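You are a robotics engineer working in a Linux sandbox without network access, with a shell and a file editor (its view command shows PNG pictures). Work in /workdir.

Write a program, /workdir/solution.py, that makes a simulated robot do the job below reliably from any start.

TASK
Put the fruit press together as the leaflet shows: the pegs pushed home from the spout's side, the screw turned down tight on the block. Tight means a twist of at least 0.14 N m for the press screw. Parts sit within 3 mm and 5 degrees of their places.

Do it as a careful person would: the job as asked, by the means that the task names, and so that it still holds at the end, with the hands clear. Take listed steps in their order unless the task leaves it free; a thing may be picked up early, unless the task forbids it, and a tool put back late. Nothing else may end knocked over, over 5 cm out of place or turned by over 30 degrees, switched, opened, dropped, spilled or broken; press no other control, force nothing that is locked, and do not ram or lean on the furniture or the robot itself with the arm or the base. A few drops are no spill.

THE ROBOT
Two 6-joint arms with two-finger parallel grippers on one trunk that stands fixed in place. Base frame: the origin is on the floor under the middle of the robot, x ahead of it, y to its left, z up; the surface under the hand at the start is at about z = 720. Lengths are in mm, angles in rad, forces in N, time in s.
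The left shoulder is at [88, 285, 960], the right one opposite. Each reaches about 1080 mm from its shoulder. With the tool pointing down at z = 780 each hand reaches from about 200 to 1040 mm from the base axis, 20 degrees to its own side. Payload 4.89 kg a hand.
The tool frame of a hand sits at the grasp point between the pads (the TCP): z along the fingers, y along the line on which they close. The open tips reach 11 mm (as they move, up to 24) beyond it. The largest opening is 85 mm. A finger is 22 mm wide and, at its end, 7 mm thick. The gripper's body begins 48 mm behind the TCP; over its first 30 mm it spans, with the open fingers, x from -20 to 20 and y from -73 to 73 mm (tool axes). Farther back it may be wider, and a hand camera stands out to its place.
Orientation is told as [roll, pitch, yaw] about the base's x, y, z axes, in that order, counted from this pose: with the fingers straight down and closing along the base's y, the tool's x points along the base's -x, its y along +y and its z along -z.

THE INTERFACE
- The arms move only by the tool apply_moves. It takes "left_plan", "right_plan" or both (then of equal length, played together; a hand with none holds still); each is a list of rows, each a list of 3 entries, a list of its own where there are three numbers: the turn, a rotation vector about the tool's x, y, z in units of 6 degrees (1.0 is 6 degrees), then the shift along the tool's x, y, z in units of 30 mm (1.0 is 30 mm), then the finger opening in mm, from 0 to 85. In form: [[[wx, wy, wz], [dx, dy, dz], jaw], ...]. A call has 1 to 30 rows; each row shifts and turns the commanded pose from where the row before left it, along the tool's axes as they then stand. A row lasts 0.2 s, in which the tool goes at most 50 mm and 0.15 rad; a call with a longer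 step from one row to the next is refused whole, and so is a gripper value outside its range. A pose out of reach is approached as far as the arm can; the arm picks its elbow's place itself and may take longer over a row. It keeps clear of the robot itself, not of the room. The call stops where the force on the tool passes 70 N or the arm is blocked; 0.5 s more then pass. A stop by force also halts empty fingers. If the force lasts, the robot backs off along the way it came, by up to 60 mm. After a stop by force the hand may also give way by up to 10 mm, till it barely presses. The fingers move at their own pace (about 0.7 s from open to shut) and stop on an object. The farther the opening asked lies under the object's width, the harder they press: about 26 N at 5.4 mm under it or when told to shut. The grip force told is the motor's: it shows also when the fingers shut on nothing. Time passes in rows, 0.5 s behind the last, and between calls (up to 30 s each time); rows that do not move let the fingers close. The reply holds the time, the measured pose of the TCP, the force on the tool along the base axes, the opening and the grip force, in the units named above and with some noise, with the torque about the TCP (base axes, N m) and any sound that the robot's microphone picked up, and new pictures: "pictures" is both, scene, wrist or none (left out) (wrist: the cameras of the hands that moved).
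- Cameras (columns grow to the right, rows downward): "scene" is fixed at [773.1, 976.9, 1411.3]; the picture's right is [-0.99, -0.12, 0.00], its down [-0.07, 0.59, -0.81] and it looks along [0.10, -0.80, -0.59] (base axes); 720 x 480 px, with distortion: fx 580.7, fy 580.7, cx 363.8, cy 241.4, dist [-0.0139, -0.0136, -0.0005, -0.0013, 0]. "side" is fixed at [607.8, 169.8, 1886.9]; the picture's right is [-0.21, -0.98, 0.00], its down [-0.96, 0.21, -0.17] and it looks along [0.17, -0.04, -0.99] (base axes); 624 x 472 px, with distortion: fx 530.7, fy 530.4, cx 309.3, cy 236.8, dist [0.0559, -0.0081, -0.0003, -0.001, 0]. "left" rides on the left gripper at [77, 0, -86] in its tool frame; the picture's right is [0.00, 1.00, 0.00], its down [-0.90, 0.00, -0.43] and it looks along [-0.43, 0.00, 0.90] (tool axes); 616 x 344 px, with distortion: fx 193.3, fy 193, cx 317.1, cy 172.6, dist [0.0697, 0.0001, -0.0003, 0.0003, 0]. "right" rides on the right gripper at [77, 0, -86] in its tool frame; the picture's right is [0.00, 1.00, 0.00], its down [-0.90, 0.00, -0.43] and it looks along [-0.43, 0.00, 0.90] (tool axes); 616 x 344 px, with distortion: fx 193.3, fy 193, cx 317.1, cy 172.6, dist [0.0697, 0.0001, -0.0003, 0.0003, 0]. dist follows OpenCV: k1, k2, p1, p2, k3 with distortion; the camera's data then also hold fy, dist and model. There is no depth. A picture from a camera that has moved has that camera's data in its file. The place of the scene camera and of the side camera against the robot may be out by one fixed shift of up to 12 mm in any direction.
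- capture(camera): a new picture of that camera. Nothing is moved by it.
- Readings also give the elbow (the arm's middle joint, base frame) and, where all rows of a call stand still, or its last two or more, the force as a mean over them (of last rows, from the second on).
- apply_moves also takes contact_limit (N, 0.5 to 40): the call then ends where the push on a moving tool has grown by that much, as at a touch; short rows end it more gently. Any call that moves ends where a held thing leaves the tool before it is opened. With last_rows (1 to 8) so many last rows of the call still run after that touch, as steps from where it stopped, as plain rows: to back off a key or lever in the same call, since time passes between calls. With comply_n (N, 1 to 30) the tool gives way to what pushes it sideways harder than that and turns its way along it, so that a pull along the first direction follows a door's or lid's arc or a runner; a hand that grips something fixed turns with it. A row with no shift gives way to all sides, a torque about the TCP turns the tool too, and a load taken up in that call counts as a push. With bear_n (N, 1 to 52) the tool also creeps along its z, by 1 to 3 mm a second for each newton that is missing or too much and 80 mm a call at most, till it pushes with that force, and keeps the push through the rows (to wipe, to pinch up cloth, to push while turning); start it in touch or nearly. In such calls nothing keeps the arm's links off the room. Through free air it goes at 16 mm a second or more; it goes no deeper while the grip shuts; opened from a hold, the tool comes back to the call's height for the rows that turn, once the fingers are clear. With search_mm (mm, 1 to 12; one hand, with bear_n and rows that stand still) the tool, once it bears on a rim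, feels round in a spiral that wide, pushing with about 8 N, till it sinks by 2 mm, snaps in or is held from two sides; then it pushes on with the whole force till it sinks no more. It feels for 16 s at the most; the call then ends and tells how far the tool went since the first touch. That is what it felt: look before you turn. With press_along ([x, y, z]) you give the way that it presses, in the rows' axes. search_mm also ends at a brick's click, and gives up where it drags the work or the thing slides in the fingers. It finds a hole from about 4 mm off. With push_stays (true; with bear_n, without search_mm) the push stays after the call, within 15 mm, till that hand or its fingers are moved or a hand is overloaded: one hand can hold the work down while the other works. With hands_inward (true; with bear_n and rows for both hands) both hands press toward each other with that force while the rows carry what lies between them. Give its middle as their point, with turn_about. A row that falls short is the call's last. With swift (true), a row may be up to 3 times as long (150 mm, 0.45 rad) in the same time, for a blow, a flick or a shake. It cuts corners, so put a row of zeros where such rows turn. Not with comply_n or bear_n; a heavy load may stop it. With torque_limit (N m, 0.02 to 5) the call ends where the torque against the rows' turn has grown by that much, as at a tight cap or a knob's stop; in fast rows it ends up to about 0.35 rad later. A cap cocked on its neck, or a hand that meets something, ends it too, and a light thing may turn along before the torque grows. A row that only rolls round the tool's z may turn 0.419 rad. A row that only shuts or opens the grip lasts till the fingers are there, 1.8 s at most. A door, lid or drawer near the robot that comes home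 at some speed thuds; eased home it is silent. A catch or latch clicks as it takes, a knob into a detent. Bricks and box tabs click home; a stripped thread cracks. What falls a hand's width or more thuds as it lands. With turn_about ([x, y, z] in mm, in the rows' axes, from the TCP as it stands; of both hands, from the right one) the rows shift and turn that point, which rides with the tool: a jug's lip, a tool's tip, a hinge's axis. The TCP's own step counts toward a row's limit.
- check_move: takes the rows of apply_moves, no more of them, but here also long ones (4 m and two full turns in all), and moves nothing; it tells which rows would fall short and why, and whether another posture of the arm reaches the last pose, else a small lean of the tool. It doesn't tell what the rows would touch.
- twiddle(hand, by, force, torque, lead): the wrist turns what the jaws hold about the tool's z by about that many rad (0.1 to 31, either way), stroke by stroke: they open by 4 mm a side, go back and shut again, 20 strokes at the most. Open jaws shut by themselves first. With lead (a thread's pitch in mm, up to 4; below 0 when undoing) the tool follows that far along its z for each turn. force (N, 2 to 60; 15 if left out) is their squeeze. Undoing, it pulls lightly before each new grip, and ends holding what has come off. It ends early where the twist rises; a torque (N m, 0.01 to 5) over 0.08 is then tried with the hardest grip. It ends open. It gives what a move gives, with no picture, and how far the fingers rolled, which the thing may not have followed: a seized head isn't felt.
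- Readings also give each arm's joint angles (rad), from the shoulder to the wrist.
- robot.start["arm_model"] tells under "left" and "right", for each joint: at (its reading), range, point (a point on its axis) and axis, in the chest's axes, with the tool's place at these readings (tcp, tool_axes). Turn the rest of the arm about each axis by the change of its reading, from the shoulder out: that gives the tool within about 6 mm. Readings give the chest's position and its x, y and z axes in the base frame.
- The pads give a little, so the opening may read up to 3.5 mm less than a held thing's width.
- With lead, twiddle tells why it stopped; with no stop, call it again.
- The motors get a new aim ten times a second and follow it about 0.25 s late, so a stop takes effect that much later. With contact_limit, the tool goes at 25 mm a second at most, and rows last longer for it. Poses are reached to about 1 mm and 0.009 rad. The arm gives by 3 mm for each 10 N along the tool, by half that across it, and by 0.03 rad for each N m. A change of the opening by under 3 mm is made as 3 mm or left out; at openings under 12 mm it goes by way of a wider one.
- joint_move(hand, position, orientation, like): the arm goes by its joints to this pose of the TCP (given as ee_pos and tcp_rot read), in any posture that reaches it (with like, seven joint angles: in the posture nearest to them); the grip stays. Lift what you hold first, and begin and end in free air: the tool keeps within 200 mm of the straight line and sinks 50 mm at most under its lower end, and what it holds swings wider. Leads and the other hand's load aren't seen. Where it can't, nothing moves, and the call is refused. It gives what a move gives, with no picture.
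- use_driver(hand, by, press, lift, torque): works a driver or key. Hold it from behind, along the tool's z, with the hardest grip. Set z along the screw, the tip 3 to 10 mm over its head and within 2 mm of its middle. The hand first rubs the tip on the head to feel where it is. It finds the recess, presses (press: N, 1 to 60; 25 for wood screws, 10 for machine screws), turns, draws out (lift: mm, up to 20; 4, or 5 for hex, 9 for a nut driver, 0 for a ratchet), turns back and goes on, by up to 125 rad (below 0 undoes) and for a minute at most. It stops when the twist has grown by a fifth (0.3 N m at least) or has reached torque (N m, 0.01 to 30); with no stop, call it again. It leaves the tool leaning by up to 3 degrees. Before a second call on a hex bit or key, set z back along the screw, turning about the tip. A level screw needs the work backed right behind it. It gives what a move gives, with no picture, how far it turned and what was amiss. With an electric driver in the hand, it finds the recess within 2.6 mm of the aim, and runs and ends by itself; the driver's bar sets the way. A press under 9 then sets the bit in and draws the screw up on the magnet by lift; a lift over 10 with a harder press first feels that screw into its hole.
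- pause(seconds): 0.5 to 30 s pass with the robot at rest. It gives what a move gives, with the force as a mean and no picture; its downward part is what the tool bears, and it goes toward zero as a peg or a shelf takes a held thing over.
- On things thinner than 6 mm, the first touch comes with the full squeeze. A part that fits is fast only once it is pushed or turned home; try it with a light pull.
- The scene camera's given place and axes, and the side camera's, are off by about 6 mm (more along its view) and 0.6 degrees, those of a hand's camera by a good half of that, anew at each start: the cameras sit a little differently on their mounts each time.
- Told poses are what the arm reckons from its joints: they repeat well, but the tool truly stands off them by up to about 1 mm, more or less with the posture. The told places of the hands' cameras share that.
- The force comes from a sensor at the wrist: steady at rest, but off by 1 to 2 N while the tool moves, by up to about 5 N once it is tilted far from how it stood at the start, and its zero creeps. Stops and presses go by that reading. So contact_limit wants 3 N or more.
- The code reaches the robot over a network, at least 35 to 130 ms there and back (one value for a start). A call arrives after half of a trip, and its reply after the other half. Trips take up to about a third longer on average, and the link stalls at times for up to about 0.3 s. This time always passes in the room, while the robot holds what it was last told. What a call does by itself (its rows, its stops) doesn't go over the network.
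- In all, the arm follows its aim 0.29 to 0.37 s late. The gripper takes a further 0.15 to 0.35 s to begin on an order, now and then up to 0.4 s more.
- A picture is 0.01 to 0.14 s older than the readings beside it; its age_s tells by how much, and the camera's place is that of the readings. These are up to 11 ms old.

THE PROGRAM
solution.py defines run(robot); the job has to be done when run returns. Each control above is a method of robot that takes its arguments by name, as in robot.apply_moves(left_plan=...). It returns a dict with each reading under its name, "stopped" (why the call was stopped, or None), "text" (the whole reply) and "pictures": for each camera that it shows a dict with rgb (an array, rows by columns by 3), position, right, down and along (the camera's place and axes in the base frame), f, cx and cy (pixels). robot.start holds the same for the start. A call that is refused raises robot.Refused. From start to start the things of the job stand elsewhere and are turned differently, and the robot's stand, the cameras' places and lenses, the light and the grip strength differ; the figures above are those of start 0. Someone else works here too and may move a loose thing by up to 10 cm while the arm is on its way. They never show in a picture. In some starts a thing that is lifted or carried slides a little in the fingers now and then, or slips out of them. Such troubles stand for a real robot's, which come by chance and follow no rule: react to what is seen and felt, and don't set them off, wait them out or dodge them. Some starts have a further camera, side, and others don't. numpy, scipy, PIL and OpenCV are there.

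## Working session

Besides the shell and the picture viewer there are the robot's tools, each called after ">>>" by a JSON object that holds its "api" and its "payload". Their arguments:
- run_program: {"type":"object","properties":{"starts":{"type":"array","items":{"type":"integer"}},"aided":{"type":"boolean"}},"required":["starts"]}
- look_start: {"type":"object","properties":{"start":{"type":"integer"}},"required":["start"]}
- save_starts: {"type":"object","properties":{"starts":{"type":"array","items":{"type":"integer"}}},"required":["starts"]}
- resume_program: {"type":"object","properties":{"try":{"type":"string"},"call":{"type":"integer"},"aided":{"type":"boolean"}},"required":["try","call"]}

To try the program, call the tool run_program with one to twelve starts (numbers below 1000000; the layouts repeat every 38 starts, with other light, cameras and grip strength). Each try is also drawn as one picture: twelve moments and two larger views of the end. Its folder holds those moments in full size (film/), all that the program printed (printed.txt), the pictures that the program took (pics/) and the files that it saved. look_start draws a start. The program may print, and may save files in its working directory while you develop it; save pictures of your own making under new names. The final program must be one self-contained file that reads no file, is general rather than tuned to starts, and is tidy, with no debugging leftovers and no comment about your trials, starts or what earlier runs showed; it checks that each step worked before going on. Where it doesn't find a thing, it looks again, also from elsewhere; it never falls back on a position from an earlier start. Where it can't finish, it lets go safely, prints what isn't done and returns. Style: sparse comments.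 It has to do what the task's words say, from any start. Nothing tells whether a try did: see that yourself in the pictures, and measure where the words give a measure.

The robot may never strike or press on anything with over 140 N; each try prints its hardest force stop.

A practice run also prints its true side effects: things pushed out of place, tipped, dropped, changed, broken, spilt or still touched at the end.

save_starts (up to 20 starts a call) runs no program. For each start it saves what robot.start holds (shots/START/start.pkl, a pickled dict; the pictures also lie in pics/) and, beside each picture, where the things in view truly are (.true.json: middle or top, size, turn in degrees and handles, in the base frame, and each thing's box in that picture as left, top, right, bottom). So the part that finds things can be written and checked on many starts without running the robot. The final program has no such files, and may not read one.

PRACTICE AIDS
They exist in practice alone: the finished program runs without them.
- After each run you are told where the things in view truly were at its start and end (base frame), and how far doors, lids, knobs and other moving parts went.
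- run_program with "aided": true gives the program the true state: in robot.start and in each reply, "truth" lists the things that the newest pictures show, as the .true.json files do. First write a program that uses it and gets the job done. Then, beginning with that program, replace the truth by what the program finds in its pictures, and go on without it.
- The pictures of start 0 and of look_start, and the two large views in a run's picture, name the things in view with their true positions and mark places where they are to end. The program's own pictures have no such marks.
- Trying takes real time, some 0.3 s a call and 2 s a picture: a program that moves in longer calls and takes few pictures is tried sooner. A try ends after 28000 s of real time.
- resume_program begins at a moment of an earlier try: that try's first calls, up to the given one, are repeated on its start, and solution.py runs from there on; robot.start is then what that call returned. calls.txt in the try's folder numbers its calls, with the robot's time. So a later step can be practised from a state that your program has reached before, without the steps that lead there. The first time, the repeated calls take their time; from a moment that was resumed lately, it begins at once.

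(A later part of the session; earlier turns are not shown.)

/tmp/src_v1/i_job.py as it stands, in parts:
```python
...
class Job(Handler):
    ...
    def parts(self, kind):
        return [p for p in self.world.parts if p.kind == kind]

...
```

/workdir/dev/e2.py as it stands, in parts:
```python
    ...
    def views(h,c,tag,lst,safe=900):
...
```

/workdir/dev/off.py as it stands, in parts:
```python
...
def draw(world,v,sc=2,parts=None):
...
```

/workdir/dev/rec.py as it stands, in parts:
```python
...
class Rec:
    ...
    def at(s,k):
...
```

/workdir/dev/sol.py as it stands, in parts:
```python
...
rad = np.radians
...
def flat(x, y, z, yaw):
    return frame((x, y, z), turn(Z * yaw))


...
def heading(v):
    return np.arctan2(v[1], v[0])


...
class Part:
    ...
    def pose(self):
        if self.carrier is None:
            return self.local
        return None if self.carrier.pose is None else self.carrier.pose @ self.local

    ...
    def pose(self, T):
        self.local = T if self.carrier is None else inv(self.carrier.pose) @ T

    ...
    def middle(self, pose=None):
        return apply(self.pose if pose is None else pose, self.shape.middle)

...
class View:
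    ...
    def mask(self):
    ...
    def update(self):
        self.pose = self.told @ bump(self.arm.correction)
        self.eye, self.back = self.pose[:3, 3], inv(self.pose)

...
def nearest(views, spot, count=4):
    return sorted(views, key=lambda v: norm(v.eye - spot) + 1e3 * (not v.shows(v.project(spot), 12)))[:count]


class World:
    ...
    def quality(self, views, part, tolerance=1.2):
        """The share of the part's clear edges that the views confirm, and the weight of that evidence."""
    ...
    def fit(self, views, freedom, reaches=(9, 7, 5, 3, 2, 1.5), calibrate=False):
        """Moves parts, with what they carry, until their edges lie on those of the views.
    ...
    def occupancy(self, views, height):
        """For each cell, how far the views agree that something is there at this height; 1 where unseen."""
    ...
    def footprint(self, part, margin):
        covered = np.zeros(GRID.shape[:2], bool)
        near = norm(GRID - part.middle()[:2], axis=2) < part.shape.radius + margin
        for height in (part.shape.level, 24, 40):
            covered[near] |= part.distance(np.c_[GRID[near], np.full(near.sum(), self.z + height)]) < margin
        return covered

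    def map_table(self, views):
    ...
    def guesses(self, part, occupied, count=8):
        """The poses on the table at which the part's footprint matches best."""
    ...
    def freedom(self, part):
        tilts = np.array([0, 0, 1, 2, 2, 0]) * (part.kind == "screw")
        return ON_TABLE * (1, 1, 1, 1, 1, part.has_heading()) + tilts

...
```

>>> {"api": "run_program", "payload": {"starts": [114,117,120,123,126,129,132,135,138,141,144,147], "aided": false}}

```text
start 114: the program ran to its end; ended at 949 s after 638 calls; force stops 0; side effects: none; picture: runs/034_start114/film.png
truly, at the start (base frame, mm): press base middle [935.0, 116.0, 764.0], turned 82.0 degrees; press post middle [856.0, 340.0, 738.0], turned -92.0 degrees; press post middle [842.0, 402.0, 738.0], turned -95.0 degrees; press peg middle [752.0, 249.0, 728.0], turned -86.0 degrees; press peg middle [690.0, 175.0, 728.0], turned -121.0 degrees; press peg middle [734.0, 111.0, 728.0], turned -83.0 degrees; press peg middle [723.0, 29.0, 728.0], turned -102.0 degrees; slatted basket middle [766.0, -67.0, 760.0], turned -1.0 degrees; pressing block middle [691.0, -226.0, 743.0], turned -65.0 degrees; press beam middle [949.0, 480.0, 739.0], turned 4.0 degrees; press screw middle [932.0, -184.0, 737.0], turned -34.0 degrees; screw block middle [790.0, -190.0, 740.0], turned -90.0 degrees
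truly, at the end (base frame, mm): press base middle [764.0, 21.0, 764.0], turned -120.0 degrees; press post middle [812.0, 99.0, 853.0], turned -120.0 degrees; press post middle [719.0, -59.0, 853.0], turned -121.0 degrees; press peg middle [706.0, -53.0, 754.0], turned -119.0 degrees; press peg middle [799.0, 106.0, 754.0], turned -119.0 degrees; press peg middle [707.0, -51.0, 944.0], turned -123.0 degrees; press peg middle [800.0, 107.0, 944.0], turned -123.0 degrees; slatted basket middle [765.0, 20.0, 827.0], turned -1.0 degrees; pressing block middle [765.0, 20.0, 865.0], turned -50.0 degrees; press beam middle [766.0, 20.0, 929.0], turned 59.0 degrees; press screw middle [766.0, 20.0, 948.0], turned -163.0 degrees
...................................................................................................................................................................................................................................................................................................................................................................................................................................................................................................................................................................................................................................................................................................................................................................................................................................................................................................................................................................................................................................................................................................................................................................................................................................................................................................................................................................................................................................................................................................................................................................................................................................................................................................................................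................................................................................................................................................................................................................................................................................................................................................................................................................................................................................................................................................................................................................................................................................................................................................................................................................................................................

start 117: the program ran to its end; ended at 989 s after 716 calls; force stops 0; side effects: none; picture: runs/034_start117/film.png
truly, at the start (base frame, mm): press base middle [933.0, 71.0, 764.0], turned -106.0 degrees; press post middle [789.0, 255.0, 738.0], turned -84.0 degrees; press post middle [830.0, 339.0, 738.0], turned -90.0 degrees; press peg middle [732.0, 195.0, 728.0], turned -90.0 degrees; press peg middle [749.0, 130.0, 728.0], turned -91.0 degrees; press peg middle [710.0, 88.0, 728.0], turned -89.0 degrees; press peg middle [734.0, 38.0, 728.0], turned -70.0 degrees; slatted basket middle [910.0, -135.0, 760.0], turned -90.0 degrees; pressing block middle [742.0, -115.0, 743.0], turned 69.0 degrees; press beam middle [915.0, 520.0, 739.0], turned -57.0 degrees; press screw middle [928.0, -277.0, 737.0], turned -68.0 degrees; screw block middle [790.0, -240.0, 740.0], turned -90.0 degrees
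truly, at the end (base frame, mm): press base middle [749.0, -41.0, 764.0], turned -120.0 degrees; press post middle [797.0, 38.0, 853.0], turned -120.0 degrees; press post middle [704.0, -122.0, 853.0], turned -121.0 degrees; press peg middle [692.0, -114.0, 754.0], turned -122.0 degrees; press peg middle [784.0, 46.0, 754.0], turned -122.0 degrees; press peg middle [691.0, -115.0, 944.0], turned -119.0 degrees; press peg middle [785.0, 45.0, 944.0], turned -121.0 degrees; slatted basket middle [750.0, -42.0, 827.0], turned -74.0 degrees; pressing block middle [749.0, -43.0, 865.0], turned 83.0 degrees; press beam middle [750.0, -42.0, 929.0], turned -121.0 degrees; press screw middle [750.0, -42.0, 948.0], turned -162.0 degrees
...........................................................................................................................................................................................................................................................................................................................................................................................................................................................................................................................................................................................................................................................................................................................................................................................................................................................................................................................................................................................................................................................................................................................................................................................................................................................................................................................................................................................................................................................................................................................................................................................................................................................................................................................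........................................................................................................................................................................................................................................................................................................................................................................................................................................................................................................................................................................................................................................................................................................................................................................................................................................................................

start 120: the program ran to its end; ended at 957 s after 628 calls; force stops 0; side effects: none; picture: runs/034_start120/film.png
truly, at the start (base frame, mm): press base middle [924.0, 101.0, 764.0], turned 116.0 degrees; press post middle [873.0, 301.0, 738.0], turned -86.0 degrees; press post middle [907.0, 368.0, 738.0], turned -81.0 degrees; press peg middle [734.0, 219.0, 728.0], turned -69.0 degrees; press peg middle [717.0, 166.0, 728.0], turned -93.0 degrees; press peg middle [692.0, 79.0, 728.0], turned -72.0 degrees; press peg middle [734.0, 5.0, 728.0], turned -87.0 degrees; slatted basket middle [964.0, -162.0, 760.0], turned 159.0 degrees; pressing block middle [710.0, -61.0, 743.0], turned 100.0 degrees; press beam middle [891.0, 471.0, 739.0], turned -175.0 degrees; press screw middle [851.0, -111.0, 737.0], turned 19.0 degrees; screw block middle [790.0, -240.0, 740.0], turned -90.0 degrees
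truly, at the end (base frame, mm): press base middle [824.0, 159.0, 764.0], turned -75.0 degrees; press post middle [850.0, 71.0, 853.0], turned -75.0 degrees; press post middle [801.0, 249.0, 853.0], turned -75.0 degrees; press peg middle [837.0, 67.0, 754.0], turned -73.0 degrees; press peg middle [837.0, 67.0, 944.0], turned -74.0 degrees; press peg middle [788.0, 244.0, 754.0], turned -73.0 degrees; press peg middle [788.0, 246.0, 944.0], turned -75.0 degrees; slatted basket middle [826.0, 159.0, 827.0], turned 175.0 degrees; pressing block middle [825.0, 159.0, 865.0], turned 114.0 degrees; press beam middle [826.0, 160.0, 929.0], turned 105.0 degrees; press screw middle [826.0, 160.0, 948.0], turned -174.0 degrees
.....................................................................................................................................................................................................................................................................................................................................................................................................................................................................................................................................................................................................................................................................................................................................................................................................................................................................................................................................................................................................................................................................................................................................................................................................................................................................................................................................................................................................................................................................................................................................................................................................................................................................................................................................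..............................................................................................................................................................................................................................................................................................................................................................................................................................................................................................................................................................................................................................................................................................................................................................................................................................................................

start 123: the program ran to its end; ended at 783 s after 555 calls; force stops 0; side effects: none; picture: runs/034_start123/film.png
truly, at the start (base frame, mm): press base middle [818.0, 128.0, 764.0], turned -99.0 degrees; press post middle [742.0, 343.0, 738.0], turned -85.0 degrees; press post middle [765.0, 430.0, 738.0], turned -104.0 degrees; press peg middle [631.0, 267.0, 728.0], turned -83.0 degrees; press peg middle [653.0, 224.0, 728.0], turned -83.0 degrees; press peg middle [654.0, 101.0, 728.0], turned -92.0 degrees; press peg middle [640.0, 34.0, 728.0], turned -103.0 degrees; slatted basket middle [1027.0, -7.0, 760.0], turned 73.0 degrees; pressing block middle [849.0, -175.0, 743.0], turned 16.0 degrees; press beam middle [804.0, 556.0, 739.0], turned -180.0 degrees; press screw middle [741.0, -320.0, 737.0], turned 121.0 degrees; screw block middle [740.0, -190.0, 740.0], turned -90.0 degrees
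truly, at the end (base frame, mm): press base middle [818.0, 128.0, 764.0], turned -99.0 degrees; press post middle [804.0, 38.0, 853.0], turned -99.0 degrees; press post middle [835.0, 219.0, 853.0], turned -99.0 degrees; press peg middle [791.0, 41.0, 944.0], turned -100.0 degrees; press peg middle [821.0, 221.0, 944.0], turned -98.0 degrees; press peg middle [790.0, 39.0, 754.0], turned -98.0 degrees; press peg middle [820.0, 221.0, 754.0], turned -99.0 degrees; slatted basket middle [819.0, 129.0, 827.0], turned 71.0 degrees; pressing block middle [819.0, 128.0, 865.0], turned 36.0 degrees; press beam middle [819.0, 128.0, 929.0], turned 81.0 degrees; press screw middle [819.0, 128.0, 948.0], turned -131.0 degrees
.......................................................................................................................................................................................................................................................................................................................................................................................................................................................................................................................................................................................................................................................................................................................................................................................................................................................................................................................................................................................................................................................................................................................................................................................................................................................................................................................................................................................................................................................................................................................................................................................................................................................................................................................................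............................................................................................................................................................................................................................................................................................................................................................................................................................................................................................................................................................................................................................................................................................................................................................................................................................................................

start 126: the program ran to its end; ended at 944 s after 627 calls; force stops 0; side effects: none; picture: runs/034_start126/film.png
truly, at the start (base frame, mm): press base middle [839.0, 66.0, 764.0], turned -81.0 degrees; press post middle [795.0, 246.0, 738.0], turned -85.0 degrees; press post middle [857.0, 311.0, 738.0], turned -86.0 degrees; press peg middle [642.0, 165.0, 728.0], turned -60.0 degrees; press peg middle [639.0, 95.0, 728.0], turned -100.0 degrees; press peg middle [634.0, 5.0, 728.0], turned -71.0 degrees; press peg middle [642.0, -61.0, 728.0], turned -85.0 degrees; slatted basket middle [911.0, -171.0, 760.0], turned -6.0 degrees; pressing block middle [770.0, -165.0, 743.0], turned -54.0 degrees; press beam middle [745.0, 431.0, 739.0], turned 28.0 degrees; press screw middle [754.0, -374.0, 737.0], turned 5.0 degrees; screw block middle [740.0, -290.0, 740.0], turned -90.0 degrees
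truly, at the end (base frame, mm): press base middle [778.0, 60.0, 764.0], turned -90.0 degrees; press post middle [780.0, 152.0, 853.0], turned -90.0 degrees; press post middle [780.0, -31.0, 853.0], turned -91.0 degrees; press peg middle [766.0, -32.0, 944.0], turned -90.0 degrees; press peg middle [767.0, 154.0, 944.0], turned -92.0 degrees; press peg middle [766.0, -32.0, 754.0], turned -88.0 degrees; press peg middle [766.0, 153.0, 754.0], turned -92.0 degrees; slatted basket middle [780.0, 61.0, 827.0], turned 8.0 degrees; pressing block middle [780.0, 61.0, 865.0], turned -39.0 degrees; press beam middle [780.0, 61.0, 929.0], turned -90.0 degrees; press screw middle [780.0, 61.0, 948.0], turned -148.0 degrees
.........................................................................................................................................................................................................................................................................................................................................................................................................................................................................................................................................................................................................................................................................................................................................................................................................................................................................................................................................................................................................................................................................................................................................................................................................................................................................................................................................................................................................................................................................................................................................................................................................................................................................................................................................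..........................................................................................................................................................................................................................................................................................................................................................................................................................................................................................................................................................................................................................................................................................................................................................................................................................................................

start 129: the program ran to its end; ended at 845 s after 598 calls; force stops 0; side effects: none; picture: runs/034_start129/film.png
truly, at the start (base frame, mm): press base middle [872.0, 73.0, 764.0], turned -88.0 degrees; press post middle [785.0, 238.0, 738.0], turned -92.0 degrees; press post middle [790.0, 304.0, 738.0], turned -84.0 degrees; press peg middle [664.0, 145.0, 728.0], turned -75.0 degrees; press peg middle [685.0, 85.0, 728.0], turned -69.0 degrees; press peg middle [633.0, 21.0, 728.0], turned -79.0 degrees; press peg middle [705.0, -68.0, 728.0], turned -114.0 degrees; slatted basket middle [835.0, -152.0, 760.0], turned -150.0 degrees; pressing block middle [665.0, -187.0, 743.0], turned 39.0 degrees; press beam middle [729.0, 434.0, 739.0], turned -156.0 degrees; press screw middle [649.0, -347.0, 737.0], turned 71.0 degrees; screw block middle [740.0, -290.0, 740.0], turned -90.0 degrees
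truly, at the end (base frame, mm): press base middle [823.0, 100.0, 764.0], turned -106.0 degrees; press post middle [850.0, 188.0, 853.0], turned -106.0 degrees; press post middle [800.0, 11.0, 853.0], turned -106.0 degrees; press peg middle [837.0, 191.0, 944.0], turned -105.0 degrees; press peg middle [787.0, 15.0, 944.0], turned -106.0 degrees; press peg middle [786.0, 14.0, 754.0], turned -104.0 degrees; press peg middle [836.0, 191.0, 754.0], turned -103.0 degrees; slatted basket middle [825.0, 100.0, 827.0], turned -136.0 degrees; pressing block middle [825.0, 100.0, 865.0], turned 53.0 degrees; press beam middle [826.0, 99.0, 929.0], turned -106.0 degrees; press screw middle [826.0, 99.0, 948.0], turned -164.0 degrees
...............................................................................................................................................................................................................................................................................................................................................................................................................................................................................................................................................................................................................................................................................................................................................................................................................................................................................................................................................................................................................................................................................................................................................................................................................................................................................................................................................................................................................................................................................................................................................................................................................................................................................................................................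....................................................................................................................................................................................................................................................................................................................................................................................................................................................................................................................................................................................................................................................................................................................................................................................................................................................................

start 132: the program ran to its end; ended at 1021 s after 658 calls; force stops 0; side effects: none; picture: runs/034_start132/film.png
truly, at the start (base frame, mm): press base middle [836.0, 64.0, 764.0], turned -75.0 degrees; press post middle [794.0, 238.0, 738.0], turned -89.0 degrees; press post middle [806.0, 320.0, 738.0], turned -89.0 degrees; press peg middle [651.0, 183.0, 728.0], turned -110.0 degrees; press peg middle [632.0, 82.0, 728.0], turned -92.0 degrees; press peg middle [660.0, 18.0, 728.0], turned -84.0 degrees; press peg middle [634.0, -37.0, 728.0], turned -72.0 degrees; slatted basket middle [980.0, -203.0, 760.0], turned 99.0 degrees; pressing block middle [631.0, -121.0, 743.0], turned 69.0 degrees; press beam middle [766.0, 438.0, 739.0], turned -157.0 degrees; press screw middle [658.0, -259.0, 737.0], turned 28.0 degrees; screw block middle [740.0, -290.0, 740.0], turned -90.0 degrees
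truly, at the end (base frame, mm): press base middle [778.0, -41.0, 764.0], turned -90.0 degrees; press post middle [781.0, 51.0, 853.0], turned -90.0 degrees; press post middle [779.0, -133.0, 853.0], turned -91.0 degrees; press peg middle [764.0, -132.0, 944.0], turned -92.0 degrees; press peg middle [766.0, 52.0, 754.0], turned -92.0 degrees; press peg middle [767.0, 52.0, 944.0], turned -91.0 degrees; press peg middle [765.0, -133.0, 755.0], turned -91.0 degrees; slatted basket middle [780.0, -41.0, 827.0], turned 113.0 degrees; pressing block middle [779.0, -40.0, 865.0], turned 69.0 degrees; press beam middle [780.0, -41.0, 929.0], turned 89.0 degrees; press screw middle [780.0, -41.0, 948.0], turned -142.0 degrees
....................................................................................................................................................................................................................................................................................................................................................................................................................................................................................................................................................................................................................................................................................................................................................................................................................................................................................................................................................................................................................................................................................................................................................................................................................................................................................................................................................................................................................................................................................................................................................................................................................................................................................................................................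...............................................................................................................................................................................................................................................................................................................................................................................................................................................................................................................................................................................................................................................................................................................................................................................................................................................................

start 135: the program ran to its end; ended at 1095 s after 686 calls; force stops 0; side effects: none; picture: runs/034_start135/film.png
truly, at the start (base frame, mm): press base middle [937.0, -17.0, 764.0], turned 101.0 degrees; press post middle [826.0, 184.0, 738.0], turned -89.0 degrees; press post middle [863.0, 240.0, 738.0], turned -85.0 degrees; press peg middle [736.0, 94.0, 728.0], turned -62.0 degrees; press peg middle [758.0, 39.0, 728.0], turned -90.0 degrees; press peg middle [769.0, -19.0, 728.0], turned -121.0 degrees; press peg middle [748.0, -85.0, 728.0], turned -110.0 degrees; slatted basket middle [829.0, -225.0, 760.0], turned -163.0 degrees; pressing block middle [700.0, -218.0, 743.0], turned -46.0 degrees; press beam middle [817.0, 380.0, 739.0], turned 156.0 degrees; press screw middle [885.0, -364.0, 737.0], turned -101.0 degrees; screw block middle [835.0, -351.0, 740.0], turned -99.0 degrees
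truly, at the end (base frame, mm): press base middle [764.0, -60.0, 764.0], turned -120.0 degrees; press post middle [719.0, -140.0, 853.0], turned -120.0 degrees; press post middle [811.0, 19.0, 853.0], turned -120.0 degrees; press peg middle [707.0, -133.0, 754.0], turned -121.0 degrees; press peg middle [798.0, 26.0, 754.0], turned -119.0 degrees; press peg middle [707.0, -132.0, 944.0], turned -121.0 degrees; press peg middle [798.0, 26.0, 944.0], turned -120.0 degrees; slatted basket middle [765.0, -61.0, 827.0], turned -148.0 degrees; pressing block middle [764.0, -61.0, 865.0], turned -31.0 degrees; press beam middle [765.0, -61.0, 929.0], turned 60.0 degrees; press screw middle [765.0, -61.0, 948.0], turned -160.0 degrees
...........................................................................................................................................................................................................................................................................................................................................................................................................................................................................................................................................................................................................................................................................................................................................................................................................................................................................................................................................................................................................................................................................................................................................................................................................................................................................................................................................................................................................................................................................................................................................................................................................................................................................................................................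........................................................................................................................................................................................................................................................................................................................................................................................................................................................................................................................................................................................................................................................................................................................................................................................................................................................................

start 138: the program ran to its end; ended at 1377 s after 799 calls; force stops 0; side effects: none; picture: runs/034_start138/film.png
truly, at the start (base frame, mm): press base middle [924.0, 106.0, 764.0], turned -6.0 degrees; press post middle [851.0, 253.0, 738.0], turned -91.0 degrees; press post middle [817.0, 328.0, 738.0], turned -75.0 degrees; press peg middle [688.0, 139.0, 728.0], turned -95.0 degrees; press peg middle [680.0, 75.0, 728.0], turned -82.0 degrees; press peg middle [712.0, 10.0, 728.0], turned -71.0 degrees; press peg middle [814.0, -32.0, 728.0], turned -83.0 degrees; slatted basket middle [930.0, -254.0, 760.0], turned 26.0 degrees; pressing block middle [684.0, -301.0, 743.0], turned 93.0 degrees; press beam middle [793.0, 438.0, 739.0], turned 11.0 degrees; press screw middle [774.0, -163.0, 737.0], turned -77.0 degrees; screw block middle [790.0, -290.0, 740.0], turned -90.0 degrees
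truly, at the end (base frame, mm): press base middle [824.0, 180.0, 764.0], turned -90.0 degrees; press post middle [827.0, 272.0, 853.0], turned -91.0 degrees; press post middle [825.0, 88.0, 853.0], turned -91.0 degrees; press peg middle [812.0, 273.0, 754.0], turned -93.0 degrees; press peg middle [811.0, 88.0, 755.0], turned -89.0 degrees; press peg middle [811.0, 89.0, 944.0], turned -92.0 degrees; press peg middle [813.0, 272.0, 944.0], turned -91.0 degrees; slatted basket middle [826.0, 180.0, 827.0], turned 57.0 degrees; pressing block middle [827.0, 180.0, 865.0], turned 9.0 degrees; press beam middle [826.0, 180.0, 929.0], turned -91.0 degrees; press screw middle [826.0, 180.0, 948.0], turned -148.0 degrees
........................................................................................................................................................................................................................................................................................................................................................................................................................................................................................................................................................................................................................................................................................................................................................................................................................................................................................................................................................................................................................................................................................................................................................................................................................................................................................................................................................................................................................................................................................................................................................................................................................................................................................................................................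...........................................................................................................................................................................................................................................................................................................................................................................................................................................................................................................................................................................................................................................................................................................................................................................................................................................................

start 141: the program ran to its end; ended at 982 s after 622 calls; force stops 0; side effects: none; picture: runs/034_start141/film.png
truly, at the start (base frame, mm): press base middle [804.0, 47.0, 764.0], turned 89.0 degrees; press post middle [735.0, 212.0, 738.0], turned -93.0 degrees; press post middle [851.0, 295.0, 738.0], turned -74.0 degrees; press peg middle [643.0, 135.0, 728.0], turned -77.0 degrees; press peg middle [639.0, 62.0, 728.0], turned -81.0 degrees; press peg middle [644.0, -3.0, 728.0], turned -91.0 degrees; press peg middle [759.0, -114.0, 728.0], turned -98.0 degrees; slatted basket middle [965.0, -269.0, 760.0], turned 175.0 degrees; pressing block middle [648.0, -133.0, 743.0], turned 39.0 degrees; press beam middle [819.0, 417.0, 739.0], turned 10.0 degrees; press screw middle [778.0, -186.0, 737.0], turned 3.0 degrees; screw block middle [740.0, -290.0, 740.0], turned -90.0 degrees
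truly, at the end (base frame, mm): press base middle [810.0, 80.0, 764.0], turned -105.0 degrees; press post middle [787.0, -9.0, 853.0], turned -105.0 degrees; press post middle [835.0, 168.0, 853.0], turned -105.0 degrees; press peg middle [821.0, 172.0, 944.0], turned -106.0 degrees; press peg middle [773.0, -6.0, 944.0], turned -104.0 degrees; press peg middle [821.0, 172.0, 754.0], turned -104.0 degrees; press peg middle [774.0, -5.0, 754.0], turned -107.0 degrees; slatted basket middle [811.0, 79.0, 827.0], turned -155.0 degrees; pressing block middle [811.0, 79.0, 865.0], turned 54.0 degrees; press beam middle [811.0, 79.0, 929.0], turned -105.0 degrees; press screw middle [811.0, 79.0, 948.0], turned 168.0 degrees
...................................................................................................................................................................................................................................................................................................................................................................................................................................................................................................................................................................................................................................................................................................................................................................................................................................................................................................................................................................................................................................................................................................................................................................................................................................................................................................................................................................................................................................................................................................................................................................................................................................................................................................................................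................................................................................................................................................................................................................................................................................................................................................................................................................................................................................................................................................................................................................................................................................................................................................................................................................................................................

start 144: the program ran to its end; ended at 1503 s after 774 calls; force stops 0; side effects: none; picture: runs/034_start144/film.png
truly, at the start (base frame, mm): press base middle [882.0, -138.0, 764.0], turned 96.0 degrees; press post middle [774.0, 112.0, 738.0], turned -92.0 degrees; press post middle [803.0, 229.0, 738.0], turned -71.0 degrees; press peg middle [711.0, 63.0, 728.0], turned -102.0 degrees; press peg middle [633.0, 9.0, 728.0], turned -75.0 degrees; press peg middle [729.0, -37.0, 728.0], turned -93.0 degrees; press peg middle [698.0, -134.0, 728.0], turned -90.0 degrees; slatted basket middle [963.0, -373.0, 760.0], turned 51.0 degrees; pressing block middle [712.0, -304.0, 743.0], turned -21.0 degrees; press beam middle [793.0, 350.0, 739.0], turned 13.0 degrees; press screw middle [726.0, -443.0, 737.0], turned 107.0 degrees; screw block middle [782.0, -430.0, 740.0], turned -56.0 degrees
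truly, at the end (base frame, mm): press base middle [718.0, -100.0, 764.0], turned -120.0 degrees; press post middle [674.0, -180.0, 853.0], turned -120.0 degrees; press post middle [766.0, -21.0, 853.0], turned -119.0 degrees; press peg middle [754.0, -14.0, 755.0], turned -120.0 degrees; press peg middle [661.0, -173.0, 755.0], turned -120.0 degrees; press peg middle [636.0, 208.0, 729.0], turned -33.0 degrees; press peg middle [804.0, -295.0, 729.0], turned -150.0 degrees; slatted basket middle [720.0, -101.0, 827.0], turned 65.0 degrees; pressing block middle [719.0, -100.0, 865.0], turned -7.0 degrees; press beam middle [793.0, 350.0, 739.0], turned 13.0 degrees; press screw middle [726.0, -443.0, 737.0], turned 107.0 degrees; screw block middle [782.0, -430.0, 740.0], turned -56.0 degrees
........................................................................................................................................................................................................................................................................................................................................................................................................................................................................................................................................................................................................................................................................................................................................................................................................................................................................................................................................................................................................................................................................................................................................................................................................................................................................................................................................................................................................................................................................................................................................................................................................................................................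...........................................................................................................................................................................................................................................................................................................................................................................................................................................................................................................................................................................................................................................................................................................................................................................................................................................................................................................................................

start 147: the program ran to its end; ended at 1001 s after 664 calls; force stops 0; side effects: none; picture: runs/034_start147/film.png
truly, at the start (base frame, mm): press base middle [882.0, 174.0, 764.0], turned -95.0 degrees; press post middle [836.0, 355.0, 738.0], turned -94.0 degrees; press post middle [784.0, 405.0, 738.0], turned -90.0 degrees; press peg middle [724.0, 257.0, 728.0], turned -89.0 degrees; press peg middle [726.0, 169.0, 728.0], turned -109.0 degrees; press peg middle [705.0, 101.0, 728.0], turned -89.0 degrees; press peg middle [794.0, 8.0, 728.0], turned -87.0 degrees; slatted basket middle [777.0, -78.0, 760.0], turned -155.0 degrees; pressing block middle [648.0, -120.0, 743.0], turned -29.0 degrees; press beam middle [851.0, 522.0, 739.0], turned 22.0 degrees; press screw middle [989.0, -105.0, 737.0], turned 82.0 degrees; screw block middle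 [790.0, -190.0, 740.0], turned -90.0 degrees
truly, at the end (base frame, mm): press base middle [808.0, 142.0, 764.0], turned -120.0 degrees; press post middle [763.0, 61.0, 853.0], turned -120.0 degrees; press post middle [855.0, 220.0, 853.0], turned -120.0 degrees; press peg middle [843.0, 228.0, 754.0], turned -122.0 degrees; press peg middle [843.0, 227.0, 944.0], turned -119.0 degrees; press peg middle [751.0, 69.0, 754.0], turned -122.0 degrees; press peg middle [749.0, 69.0, 944.0], turned -120.0 degrees; slatted basket middle [808.0, 141.0, 827.0], turned -141.0 degrees; pressing block middle [809.0, 142.0, 865.0], turned -13.0 degrees; press beam middle [809.0, 141.0, 929.0], turned 60.0 degrees; press screw middle [809.0, 141.0, 948.0], turned -177.0 degrees
................................................................................................................................................................................................................................................................................................................................................................................................................................................................................................................................................................................................................................................................................................................................................................................................................................................................................................................................................................................................................................................................................................................................................................................................................................................................................................................................................................................................................................................................................................................................................................................................................................................................................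...................................................................................................................................................................................................................................................................................................................................................................................................................................................................................................................................................................................................................................................................................................................................................................................................................................................................................................................
```

```bash
cd /workdir; python3 dev/brief.py 034 | cut -c1-900
```

```text
034_start114 site [765.0 20.0 720.8] 60.00 basket peg peg pegL* pegL* basketR* baseL* postL postL pegL pegL basketR blockR <3> beamL pegL pegR screwR DONE 944s torque 0.250 spare 1.94
034_start117 site [750.0 -40.0 718.0] 60.00 block peg peg peg pegR* pegL* blockR* pegL* baseL* postL <37> <37> <37> <34> postL <36> pegL pegL basketR blockR beamL pegL pegL screwR DONE 980s torque 0.260 spare 1.95
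034_start120 site [825.0 160.0 720.1] 105.00 post peg peg pegL* pegL* postL* baseL slid#27[-0.8 -2.1 3.5;-0.3]* postL postL pegL pegL basketR blockL beamL pegL pegL screwL DONE 953s torque 0.240 spare 2.02
034_start123 site [819.5 128.1 720.6] 80.60 postL postL pegL pegR basketR blockR beamL slid#47[-0.2 0.4 6.6;0.0] pegL pegL screwR slid#64[1.7 0.2 4.9;-4.9] DONE 778s torque 0.240 spare 2.18
034_start126 site [780.0 60.0 720.3] 90.00 post postL* baseL* postL postL conf#28:post,35.59,q0.04 
   !!203s #28 the post is not where it was!! conf#42:post,2.09,q0.01 det:post,0.94  postL pegL pegR basketR blockR beamL pegL pegL screwR DONE 939s torque 0.240 spare 1.95
034_start129 site [825.0 100.0 720.5] 75.00 post postL* baseL* postL postL pegL pegR basketR blockR <3> beamL pegL pegR screwR DONE 841s torque 0.240 spare 1.94
034_start132 site [780.0 -40.0 720.6] 90.00 peg pegL* baseL* postL {thud} {slip h258} 
   !!153s #23 the post slipped out of the left hand!! det:post,0.55 TR#41:post [1026.8 75.9 738.1] [-0.0 10.0 0.0] 0.94  postL postL* postL pegL pegR basketR blockR <2> beamL pegL pegL screwR <2> DONE 1012s torque 0.240 spare 2.05
034_start135 site [765.0 -60.0 720.0] 60.00 block peg peg peg blockR* pegL* pegL* pegL* baseR* postL postL pegL pegR basketR blockR beamL pegL pegL screwR* screwR DONE 1085s torque 0.260 spare 1.99
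034_start138 site [825.0 180.0 720.0] 90.00 post post postL* postL conf#18:post,5.72,q0.04 
   !!126s #18 the post is not where it was!! conf#32:post,4.21,q0.08 det:post,0.94  postR(0)* baseL* postL postR pegL pegR basketR blockR <3> misfit#76[-0.0 0.0 20.2]g0.15q0.15 blockL conf#77:block,2.17,q0.27 
   !!626s #77 the block is not where it was!! conf#91:block,0.75,q0.24 det:block,0.55 det:block,0.55 det:block,0.55 TR#123:block [826.8 180.6 865.0] [-0.0 -0.0 10.0] 0.71  beamL pegL pegR screwR {slip h79} 
   !!1034s #140 the screw slipped out of the right hand!! det:screw,0.77 TR#158:screw [772.4 -161.9 736.7] [-9.9 -0.1 1.7] 0.86  screwR DONE 1372s torque 0.260 spare 1.95
034_start141 site [810.0 80.0 720.1] 75.00 post postL* baseL* postL postL pegL pegR basketR blockR beamL pegL pegR screwL DONE 978s torque 0.250 spare 1.94
034_start144 TR#31:beam [832.0 358.3 731.0] [0.0 -0.2 -10.0] 0.87 site [720.0 -100.0 720.9] 60.00 peg peg peg pegR* pegL* pegL* baseR* postR* postR postL* postL conf#61:post,11.31,q0.03 
   !!459s #61 the post is not where it was!! conf#75:post,2.27,q0.03 det:post,0.97  postR* postL pegR pegR <52> slid#95[1.3 0.0 2.2;4.3] basketR blockR <2> 
   !!834s #107 there is no way to take the beam!!  
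   !!900s #121 there is no way to take the beam!!  
   !!965s #135 there is no way to take the beam!!  
   !!1032s #149 there is no way to take the beam!!  
   !!1098s #163 there is no way to take the beam!!  
   !!1164s #177 there is no way to take the beam!!  
   !!1231s #191 there is no way to take the beam!!  
   !!1297s #205 there is no way to take the beam!!  
   !!1363s #219 there is no way to take the beam!!  
   !!1430s #233 there is no way to take the beam!!  
   !!1496s #247 there is no way to take the beam!! {Not done: beam, upper peg, upper peg, screw, tightening}
034_start147 site [810.0 140.0 720.4] 60.00 peg peg peg pegL* pegL* pegL(9)* baseL* postL postL pegL pegL basketL blockL beamL pegL pegR* pegR screwR DONE 997s torque 0.250 spare 1.94
```

```bash
cd /workdir; head -90 runs/034_start144/printed.txt | cut -c1-170
```

```text
  #0@5  #1@9  #2@12  #3@16  #4@19  #5@23  #6@28  #7@34  #8@38  #9@41  #10@45  #11@49  #12@52  #13@57detect base 0.89
detect beam 0.88
detect post 0.77
detect post 0.82
detect basket 1.00
detect stand 0.86
detect block 0.91
detect peg 0.85
detect peg 0.96
detect peg 0.75
detect peg 0.66
  survey [2.7 2.5 3.0 0.5 0.4 0.1] [0.6 -1.9 3.3 0.1 0.1 0.3] 720.77 10
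detect base 0.86
detect beam 0.55
detect post 0.98
detect post 0.93
detect basket 0.93
detect stand 0.99
detect block 0.88
detect screw 0.70
detect peg 0.93
detect peg 0.97
detect peg 0.91
detect peg 0.97
  survey [2.9 2.8 3.0 0.6 0.3 0.1] [0.5 -2.0 3.3 0.1 0.1 0.3] 720.90 11
detect beam 0.55
  #14@90  #15@94  #16@98  #17@102  #18@107  #19@111  #20@116  #21@123  #22@127  #23@130  #24@134  #25@138  #26@141  #27@146  confirm base 0.16 0.00 0.86 113.21
  confirm post 0.10 0.00 0.97 67.55
  confirm post 0.22 0.00 0.95 59.62
  confirm basket 0.09 0.00 0.92 31.10
  confirm stand 0.07 0.00 0.98 29.24
  confirm block 0.50 0.00 0.91 27.95
  confirm screw 0.66 0.00 0.73 42.96
  confirm peg 0.09 0.00 0.94 32.42
  confirm peg 0.10 0.00 0.97 34.40
  confirm peg 0.15 0.00 0.92 34.16
  confirm peg 0.03 0.00 0.97 33.47
detect beam 0.55
    hunch beam [880.2 368.0 742.0] [9.8 2.2 -0.0] 0.29
    hunch beam [846.0 361.9 747.4] [-9.9 -1.6 0.0] 0.27
    hunch beam [863.5 364.7 741.3] [9.8 2.0 0.1] 0.27
  #28@162  #29@170  #30@176  #31@183    hunch beam [879.1 368.6 741.2] [9.7 2.3 0.0] 0.34
    hunch beam [847.1 366.5 742.9] [-9.6 -2.6 -0.1] 0.32
    hunch beam [855.2 364.6 741.2] [9.8 1.9 -0.0] 0.31
  trace beam [832.0 358.3 731.0] [0.0 -0.2 -10.0] 0.87
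site [720.0 -100.0 720.9] 60.00 peg peg peg
aside peg [698.0 -134.2 729.3] [804.0 -296.0 729.3]
take peg right 40.59 [13.6 42.9 93.1 90.0 90.0 -14.1]
  #32@206  confirm peg 0.36 0.00 1.00 17.88
  closed 16.80 [0.3 0.1 1.1] [-0.4 0.4 0.3]
  lifted 16.80 [0.0 0.2 -0.1] [-0.0 0.0 -0.0]
  #33@212  in hand peg [-0.0 0.0 0.0] [-0.0 0.1 0.0] 0.00 [0.3 -0.0 -0.3]
  #34@217  in hand peg [0.0 -0.0 0.0] [0.0 0.0 0.0] 0.00 [0.1 -0.0 -0.2]
   stop: stopped in row 13 (right hand): the force on the tool changed by as much as was asked; the commanded pose now 
  down 6.07 [0.1 0.6 1.1]
  #35@227  confirm peg 0.19 0.00 1.00 18.23
aside peg [710.8 62.6 729.3] [636.0 64.0 729.3]
take peg left 34.42 [-19.3 44.4 97.0 75.1 91.8 6.6]
  #36@237  confirm peg 0.54 0.00 1.00 16.69
  closed 16.80 [-0.3 -0.5 0.6] [0.4 -0.1 0.0]
  lifted 16.80 [0.0 -0.4 -0.5] [0.1 0.0 0.0]
  #37@244  in hand peg [0.1 -0.1 0.2] [0.0 0.2 0.0] 0.00 [0.1 -0.2 0.5]
  #38@247  in hand peg [0.1 -0.2 0.2] [0.0 0.2 0.0] 0.00 [0.0 -0.2 0.6]
   stop: stopped in row 13 (left hand): the force on the tool changed by as much as was asked; the commanded pose now l
  down 5.97 [0.3 -0.1 0.0]
  #39@255  confirm peg 0.27 0.00 1.00 17.69
aside peg [728.6 -37.2 729.3] [636.0 208.0 729.3]
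take peg left 40.64 [-25.6 55.0 68.2 90.0 90.0 22.9]
  #40@258  confirm peg 0.26 0.00 0.99 18.06
  closed 16.80 [-0.7 -0.1 -0.3] [-0.2 -0.1 0.4]
  lifted 16.80 [-0.9 0.0 -1.0] [0.0 -0.1 0.0]
  #41@264  in hand peg [-0.0 -0.2 -0.0] [0.0 0.0 0.1] 0.00 [0.3 -0.3 -0.4]
  #42@274  in hand peg [-0.1 -0.3 0.1] [0.0 0.1 0.2] 0.00 [0.3 -0.3 -0.3]
   stop: stopped in row 12 (left hand): the force on the tool changed by as much as was asked; the commanded pose now l
  down 6.33 [-0.9 0.1 0.3]
  #43@284  confirm peg 0.15 0.00 1.00 18.23
take base right 45.68 [6.6 60.8 45.6 90.0 90.0 -1.0]
  #44@293  confirm base 0.36 0.00 0.94 49.14
  closed 3.10 [0.6 -0.5 0.4] [0.4 -0.2 -0.1]
  lifted 3.50 [0.3 -0.1 -7.2] [-0.3 0.0 -0.0]
  #45@300  in hand base [-0.3 -1.0 1.1] [1.2 -0.1 -0.3] 0.55 [-0.3 -1.0 1.1]
  #46@311  in hand base [0.8 -0.2 2.6] [0.4 1.0 0.3] 0.52 [0.8 -0.2 2.6]
   stop: stopped in row 14 (right hand): the force on the tool changed by as much as was asked; the commanded pose now 
  down 6.06 [-1.3 -0.6 -4.9]
  #47@321  confirm base 0.52 0.00 0.91 53.49
aside post [773.7 111.4 738.4] [756.0 136.0 738.4]
take post right 38.97 [28.1 71.1 34.9 90.0 90.0 -30.0]
  #48@329  confirm post 0.98 0.00 0.90 32.06
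  closed 25.90 [-0.1 -0.7 0.4] [0.2 0.5 0.4]
  lifted 25.90 [0.1 -0.2 -1.4] [0.0 0.0 -0.0]
```

```bash
cd /workdir/dev; cat > tt.py <<'EOF'
from rec import *
r=Rec('034_start144'); views=[]
for k in range(14): views.append(r.at(k))
r.at(14); w=r.w; rig=r.rig
for v in views: v.update(); v.mask()
p=w.parts[1]; p.pose=flat(793,350,w.z,rad(13))
near=nearest(views,p.middle()); w.fit(near,{p:w.freedom(p)}); print(p.middle(),w.quality(near,p))
occ=w.occupancy(views,8); 
inner=(w.inland>12)&w.ground
hid=ndimage.maximum_filter(w.occupancy(views,0)*inner,7)*w.ground
im=np.hstack([occ,np.minimum(occ,hid),w.ground*1.0]); im=np.hstack([a[80:330,200:500] for a in (occ,np.minimum(occ,hid),w.ground*1.0)])
top=cv2.resize((im*255).astype(np.uint8),None,fx=1232/900,fy=1232/900); top=np.dstack([top]*3)
cv2.imwrite('v/a.png',np.vstack([top]+[np.hstack([draw(w,v,1) for v in near[i:i+2]]) for i in (0,2)]))
EOF
OMP_NUM_THREADS=1 python3 tt.py
```

```text
[791.65928227 348.95746885 739.89726642] (np.float64(0.8797010055745548), np.float64(44.045971882689784))
```

View /workdir/dev/v/a.png

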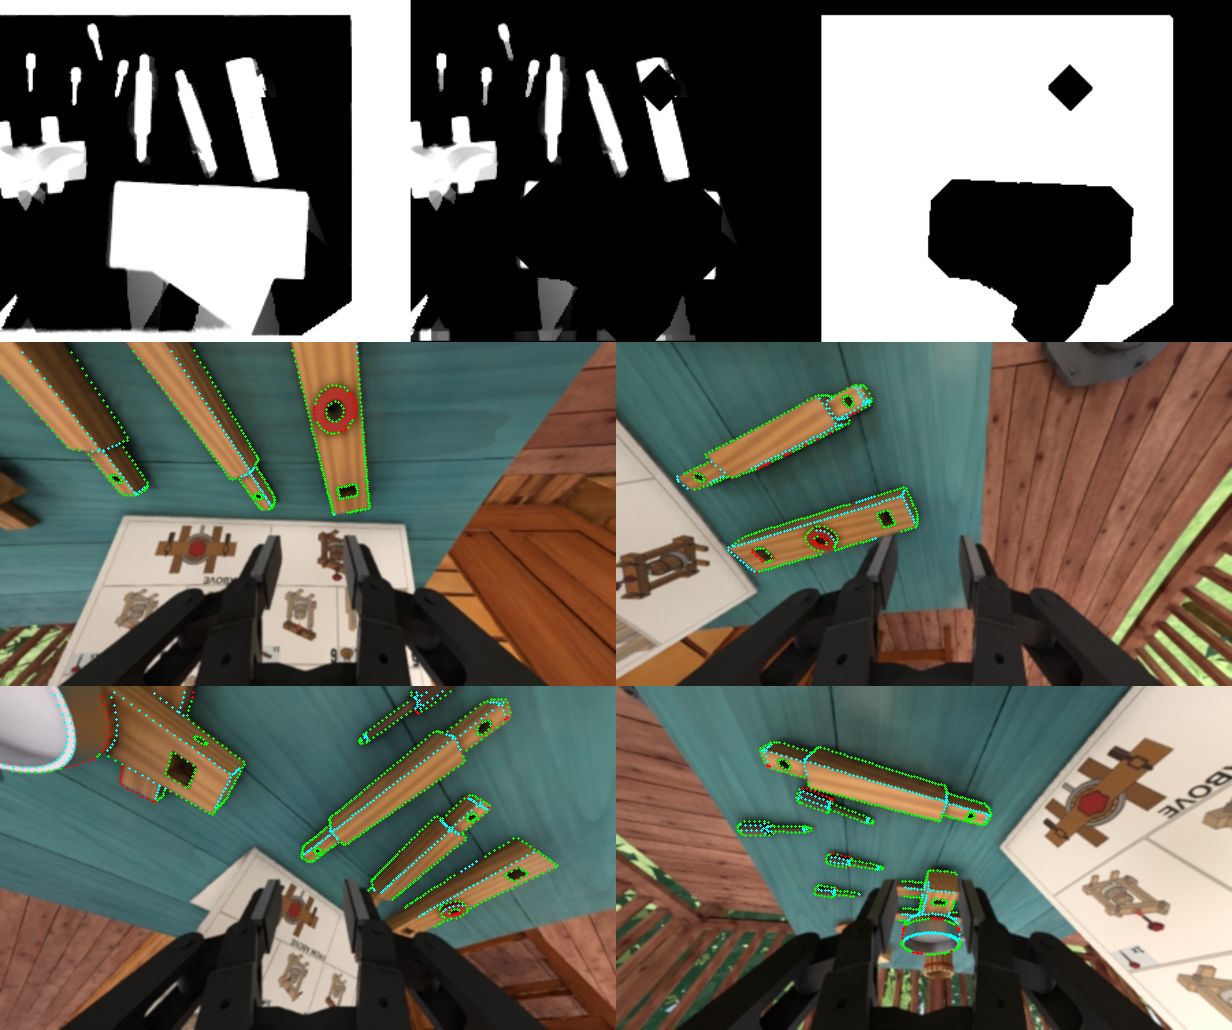

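```bash
cd /workdir/dev; cat > tt.py <<'EOF'
from rec import *
r=Rec('034_start144'); views=[]
for k in range(14): views.append(r.at(k))
r.at(14); w=r.w; rig=r.rig
for v in views: v.update(); v.mask()
base=w.parts[0].pose
for p in w.parts[1:]: p.pose=None
w.map_table(views)
p=w.parts[1]
inner=(w.inland>12)&w.ground
hid=ndimage.maximum_filter(w.occupancy(views,0)*inner,7)*w.ground
occ=np.minimum(w.occupancy(views,8),hid); occ[w.footprint(w.parts[0],7)]=0
for vs in w.guesses(p,occ):
    p.pose=vs[0]; a=p.middle().round(),round(np.degrees(heading(p.pose[:,0]))); near=nearest(views,p.middle()); w.fit(near,{p:w.freedom(p)}); print(*a,p.middle().round(),np.round(w.quality(near,p),2))
EOF
OMP_NUM_THREADS=1 python3 tt.py; cat t_cal.py; ls tours | wc -l; cat mktours.py
```

```text
[804. 352. 740.] 14 [797. 350. 740.] [ 0.49 44.63]
[804. 226. 740.] 17 [804. 224. 740.] [ 0.08 51.06]
[774. 112. 740.] 175 [774. 113. 740.] [ 0.08 54.06]
[966. 172. 740.] 87 [972. 174. 740.] [ 0.29 44.1 ]
[972. 352. 740.] 87 [980. 355. 740.] [ 0.32 32.63]
[1032.  448.  740.] 175 [1031.  444.  740.] [ 0.19 27.65]
[ 726. -386.  740.] 101 [ 727. -387.  740.] [ 0.2  38.46]
[1032.   70.  740.] 175 [1035.   70.  740.] [ 0.1  48.39]
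from off import *
import os
def go(name,delta=None,verbose=False):
    start,pics=pickle.load(open(f'/workdir/dev/tours/{name}.pkl','rb'))
    rig=Watcher(FakeRobot(start)); views=[]
    if delta is not None:
        for a,d in zip(rig.arms,delta): a.correction=np.array(d,float)
    for cam,pic,st in pics:
        for a in rig.arms: a.pose,a.width=st[a.name]
        arm=rig.left if cam=='left' else rig.right
        views.append(View(pic,arm,rig.other(arm)))
    lines=[]
    sol.log=(lambda *a: sol_log(*a)) if verbose else (lambda *a: lines.append(a))
    t=time.process_time(); rig.first_look(views); t=time.process_time()-t
    c=compare(rig.world,int(name.split('start')[1]))
    bad=[w for w in c.split() if '!!!' in w or 'MISS' in w]
    q=[rig.world.quality(nearest(views,p.middle()),p)[0] for p in rig.world.known()]
    return rig,views,f'{t:.0f}s passes {sum(l[0]=="  survey" for l in lines)} minq {min(q or [0]):.2f} meanq {np.mean(q or [0]):.2f} {bad}'
from off import _log as sol_log
if __name__=='__main__':
    rng=np.random.default_rng(int(sys.argv[1]))
    for name in sys.argv[3:]:
        name=name.split('/')[-1].replace('.pkl','')
        rig,_,s=go(name,verbose=len(sys.argv)==4); ref=[a.correction for a in rig.arms]
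        print(name,np.round(ref[0],1),np.round(ref[1],1),s,flush=True)
        for k in range(int(sys.argv[2])):
            d=[r+rng.normal(size=6)*np.array([2.3,2.3,4.7,.4,.4,.4])*2.2 for r in ref]
            rig,_,s=go(name,d); print('    ',np.round(np.ravel([(x-r)[:3] for x,r in zip(d,ref)])),'err',np.abs(np.array([a.correction for a in rig.arms])-ref).max().round(2),s,flush=True)
40
from off import *
import os
for d in sorted(glob.glob('/workdir/runs/0[1-9]*_start*')):
    name=d.split('/')[-1]
    if int(name[:3])<14 or os.path.exists(f'/workdir/dev/tours/{name}.pkl') or not os.path.exists(d+'/rec.pkl'): continue
    start,R,_,_=pickle.load(open(d+'/rec.pkl','rb'))
    n=next(i for i,e in enumerate(R) if any(p[0] is not None for p in e['parts']))
    pics=[(e['cam'],e['pic'],{k:v[:2] for k,v in e['arms'].items()}) for e in R[:n]]
    cor={k:v[2] for k,v in R[n]['arms'].items()}
    start={k:v for k,v in start.items() if k!='truth'}
    start['pictures']={k:{a:b for a,b in v.items() if a!='rgb'} for k,v in start['pictures'].items()}
    pickle.dump((start,pics),open(f'/workdir/dev/tours/{name}.pkl','wb'))
    print(name,n,np.round(cor['left'],1),np.round(cor['right'],1),round(R[n]['z'],1))
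```

```bash
cd /workdir; grep -n 'survey\|^site' runs/034_start117/printed.txt | cut -c1-150; awk '/take post/{f=1} /take peg/{if(f)exit} f' runs/034_start117/printed.txt | cut -c1-150 | head -70
```

```text
12:  survey [0.2 -1.1 -3.2 0.4 0.2 -1.0] [2.0 -1.7 0.3 0.2 -0.1 -1.1] 718.02 11
25:  survey [0.2 -1.2 -3.2 0.4 0.2 -1.0] [1.9 -1.8 0.4 0.2 -0.1 -1.1] 717.96 12
26:site [750.0 -40.0 718.0] 60.00 block peg peg peg
take post left 44.42 [3.7 61.1 52.7 105.0 91.1 -4.2]
  #34@228  confirm post 0.47 0.00 0.96 31.43
  closed 26.00 [0.6 0.1 0.1] [0.6 -0.5 0.6]
  lifted 26.00 [0.2 -0.6 -2.0] [0.1 0.0 -0.0]
  #35@235  in hand post [0.0 0.4 -0.2] [0.0 0.3 0.3] 0.06 [-0.1 0.3 0.7]
  #36@247  in hand post [-0.1 0.2 -0.0] [-0.0 0.1 0.3] 0.03 [-0.2 0.2 1.1]
  press [0.6 0.2 0.0] 0.59 0.97 11.80
  #37@249  in hand post [-0.1 0.2 -0.1] [-0.0 0.2 0.3] 0.08 [-0.3 0.2 1.0]
  press [-0.2 0.4 -0.1] 0.01 0.83 12.09
  #38@250  in hand post [-0.1 0.2 -0.1] [-0.0 0.2 0.3] 0.08 [-0.2 0.2 1.0]
  press [-0.0 -0.6 -0.0] 0.18 0.81 11.91
  #39@251  in hand post [-0.1 0.2 -0.1] [-0.0 0.2 0.3] 0.08 [-0.3 0.2 0.9]
  press [0.0 -0.1 -0.0] 0.00 0.81 11.91
  push 35.00 36.52 [0.0 0.2 5.6] [0.0 0.0 0.0]
  #40@262  in hand post [-0.1 0.2 -0.0] [-0.0 0.1 0.3] 0.03 [-0.2 0.2 1.0]
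  press [0.2 0.4 -0.0] 0.19 0.96 11.87
  #41@263  in hand post [-0.1 0.2 -0.0] [-0.0 0.2 0.3] 0.00 [-0.2 0.2 0.5]
  press [-0.0 0.0 -0.0] 0.02 0.86 11.91
  push 33.50 36.66 [-0.3 0.3 4.2] [0.0 0.0 0.0]
  #42@275  in hand post [-0.1 0.2 -0.1] [0.0 0.2 0.2] 0.00 [-0.2 0.2 0.7]
  press [-0.0 -0.1 0.0] 0.02 0.98 11.93
  #43@276  in hand post [-0.0 0.2 -0.0] [0.0 0.2 0.2] 0.11 [-0.2 0.2 0.7]
  press [-0.0 0.4 -0.0] 0.09 0.79 11.97
  push 35.00 36.56 [0.3 0.1 2.6] [0.0 0.0 0.0]
  #44@286  in hand post [-0.1 0.2 -0.1] [0.0 0.2 0.2] 0.08 [-0.1 0.2 1.3]
  press [0.0 -0.6 0.0] 0.09 0.95 11.87
  #45@287  in hand post [-0.6 0.1 -0.5] [0.1 -0.9 0.3] 0.17 [-0.6 0.1 -0.5]
  press [0.1 0.0 -0.0] 0.04 0.76 12.37
  #46@288  in hand post [0.4 0.1 0.0] [0.0 0.0 -0.0] 0.12 [0.5 0.1 1.2]
  press [0.0 -0.3 -0.0] 0.12 0.80 12.89
  push 33.50 33.77 [1.3 -0.8 2.8] [0.4 -0.3 0.0]
  #47@300  in hand post [0.4 0.1 1.8] [0.2 2.8 -0.2] 0.12 [0.4 0.1 1.8]
  press [-0.4 1.0 -0.0] 0.05 0.87 11.97
  #48@301  in hand post [-0.2 0.1 0.2] [0.0 -0.2 -0.0] 0.00 [-0.1 0.1 0.5]
  press [-0.3 0.5 -0.1] 0.12 0.92 9.17
  #49@303  in hand post [-0.2 0.1 0.2] [0.0 -0.2 -0.0] 0.00 [-0.1 0.1 0.6]
  press [0.4 -0.8 -0.0] 0.03 0.89 9.44
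  push -1.50 0.12 [1.1 -0.2 3.1] [0.8 0.1 0.0]
  #50@327  press [-0.4 -0.6 0.2] 0.39 0.74 15.93
  misfit post [-0.0 0.0 0.1] 0.00 1.00 5.91
take post left 44.52 [-1.7 56.7 61.6 104.9 88.0 7.4]
  #51@334  confirm post 0.05 0.00 0.91 31.62
  closed 26.00 [0.6 -0.4 0.9] [0.5 0.1 -0.5]
  lifted 26.00 [1.3 -0.1 -1.8] [0.0 0.2 -0.0]
  #52@342  in hand post [-0.2 0.4 -0.0] [0.1 0.3 0.1] 0.08 [-0.3 0.3 1.2]
  #53@353  in hand post [-0.1 0.2 -0.1] [0.0 0.2 0.2] 0.07 [-0.5 0.2 1.2]
  press [-0.3 0.5 -0.1] 0.34 0.86 13.28
  #54@354  in hand post [-0.1 0.2 -0.0] [0.0 0.1 0.2] 0.04 [-0.4 0.1 -0.6]
  press [0.1 0.4 -0.1] 0.08 0.79 11.92
  push 35.00 36.47 [-0.4 -0.4 3.5] [0.0 0.0 0.0]
  #55@364  in hand post [-0.4 0.2 0.9] [0.1 1.3 0.1] 0.25 [-0.4 0.2 0.9]
  press [-0.1 -0.4 0.2] 0.29 0.87 13.18
  #56@365  in hand post [-0.1 0.1 0.1] [0.0 0.0 -0.0] 0.00 [-0.1 0.1 0.7]
  press [0.4 0.2 -0.0] 0.18 0.78 11.60
  push -1.50 -0.22 [-0.2 -0.1 4.8] [0.0 0.0 0.0]
  #57@388  press [-0.0 -1.2 -0.3] 0.33 0.71 21.09
  misfit post [0.0 0.0 -0.4] 0.00 1.00 6.11
```

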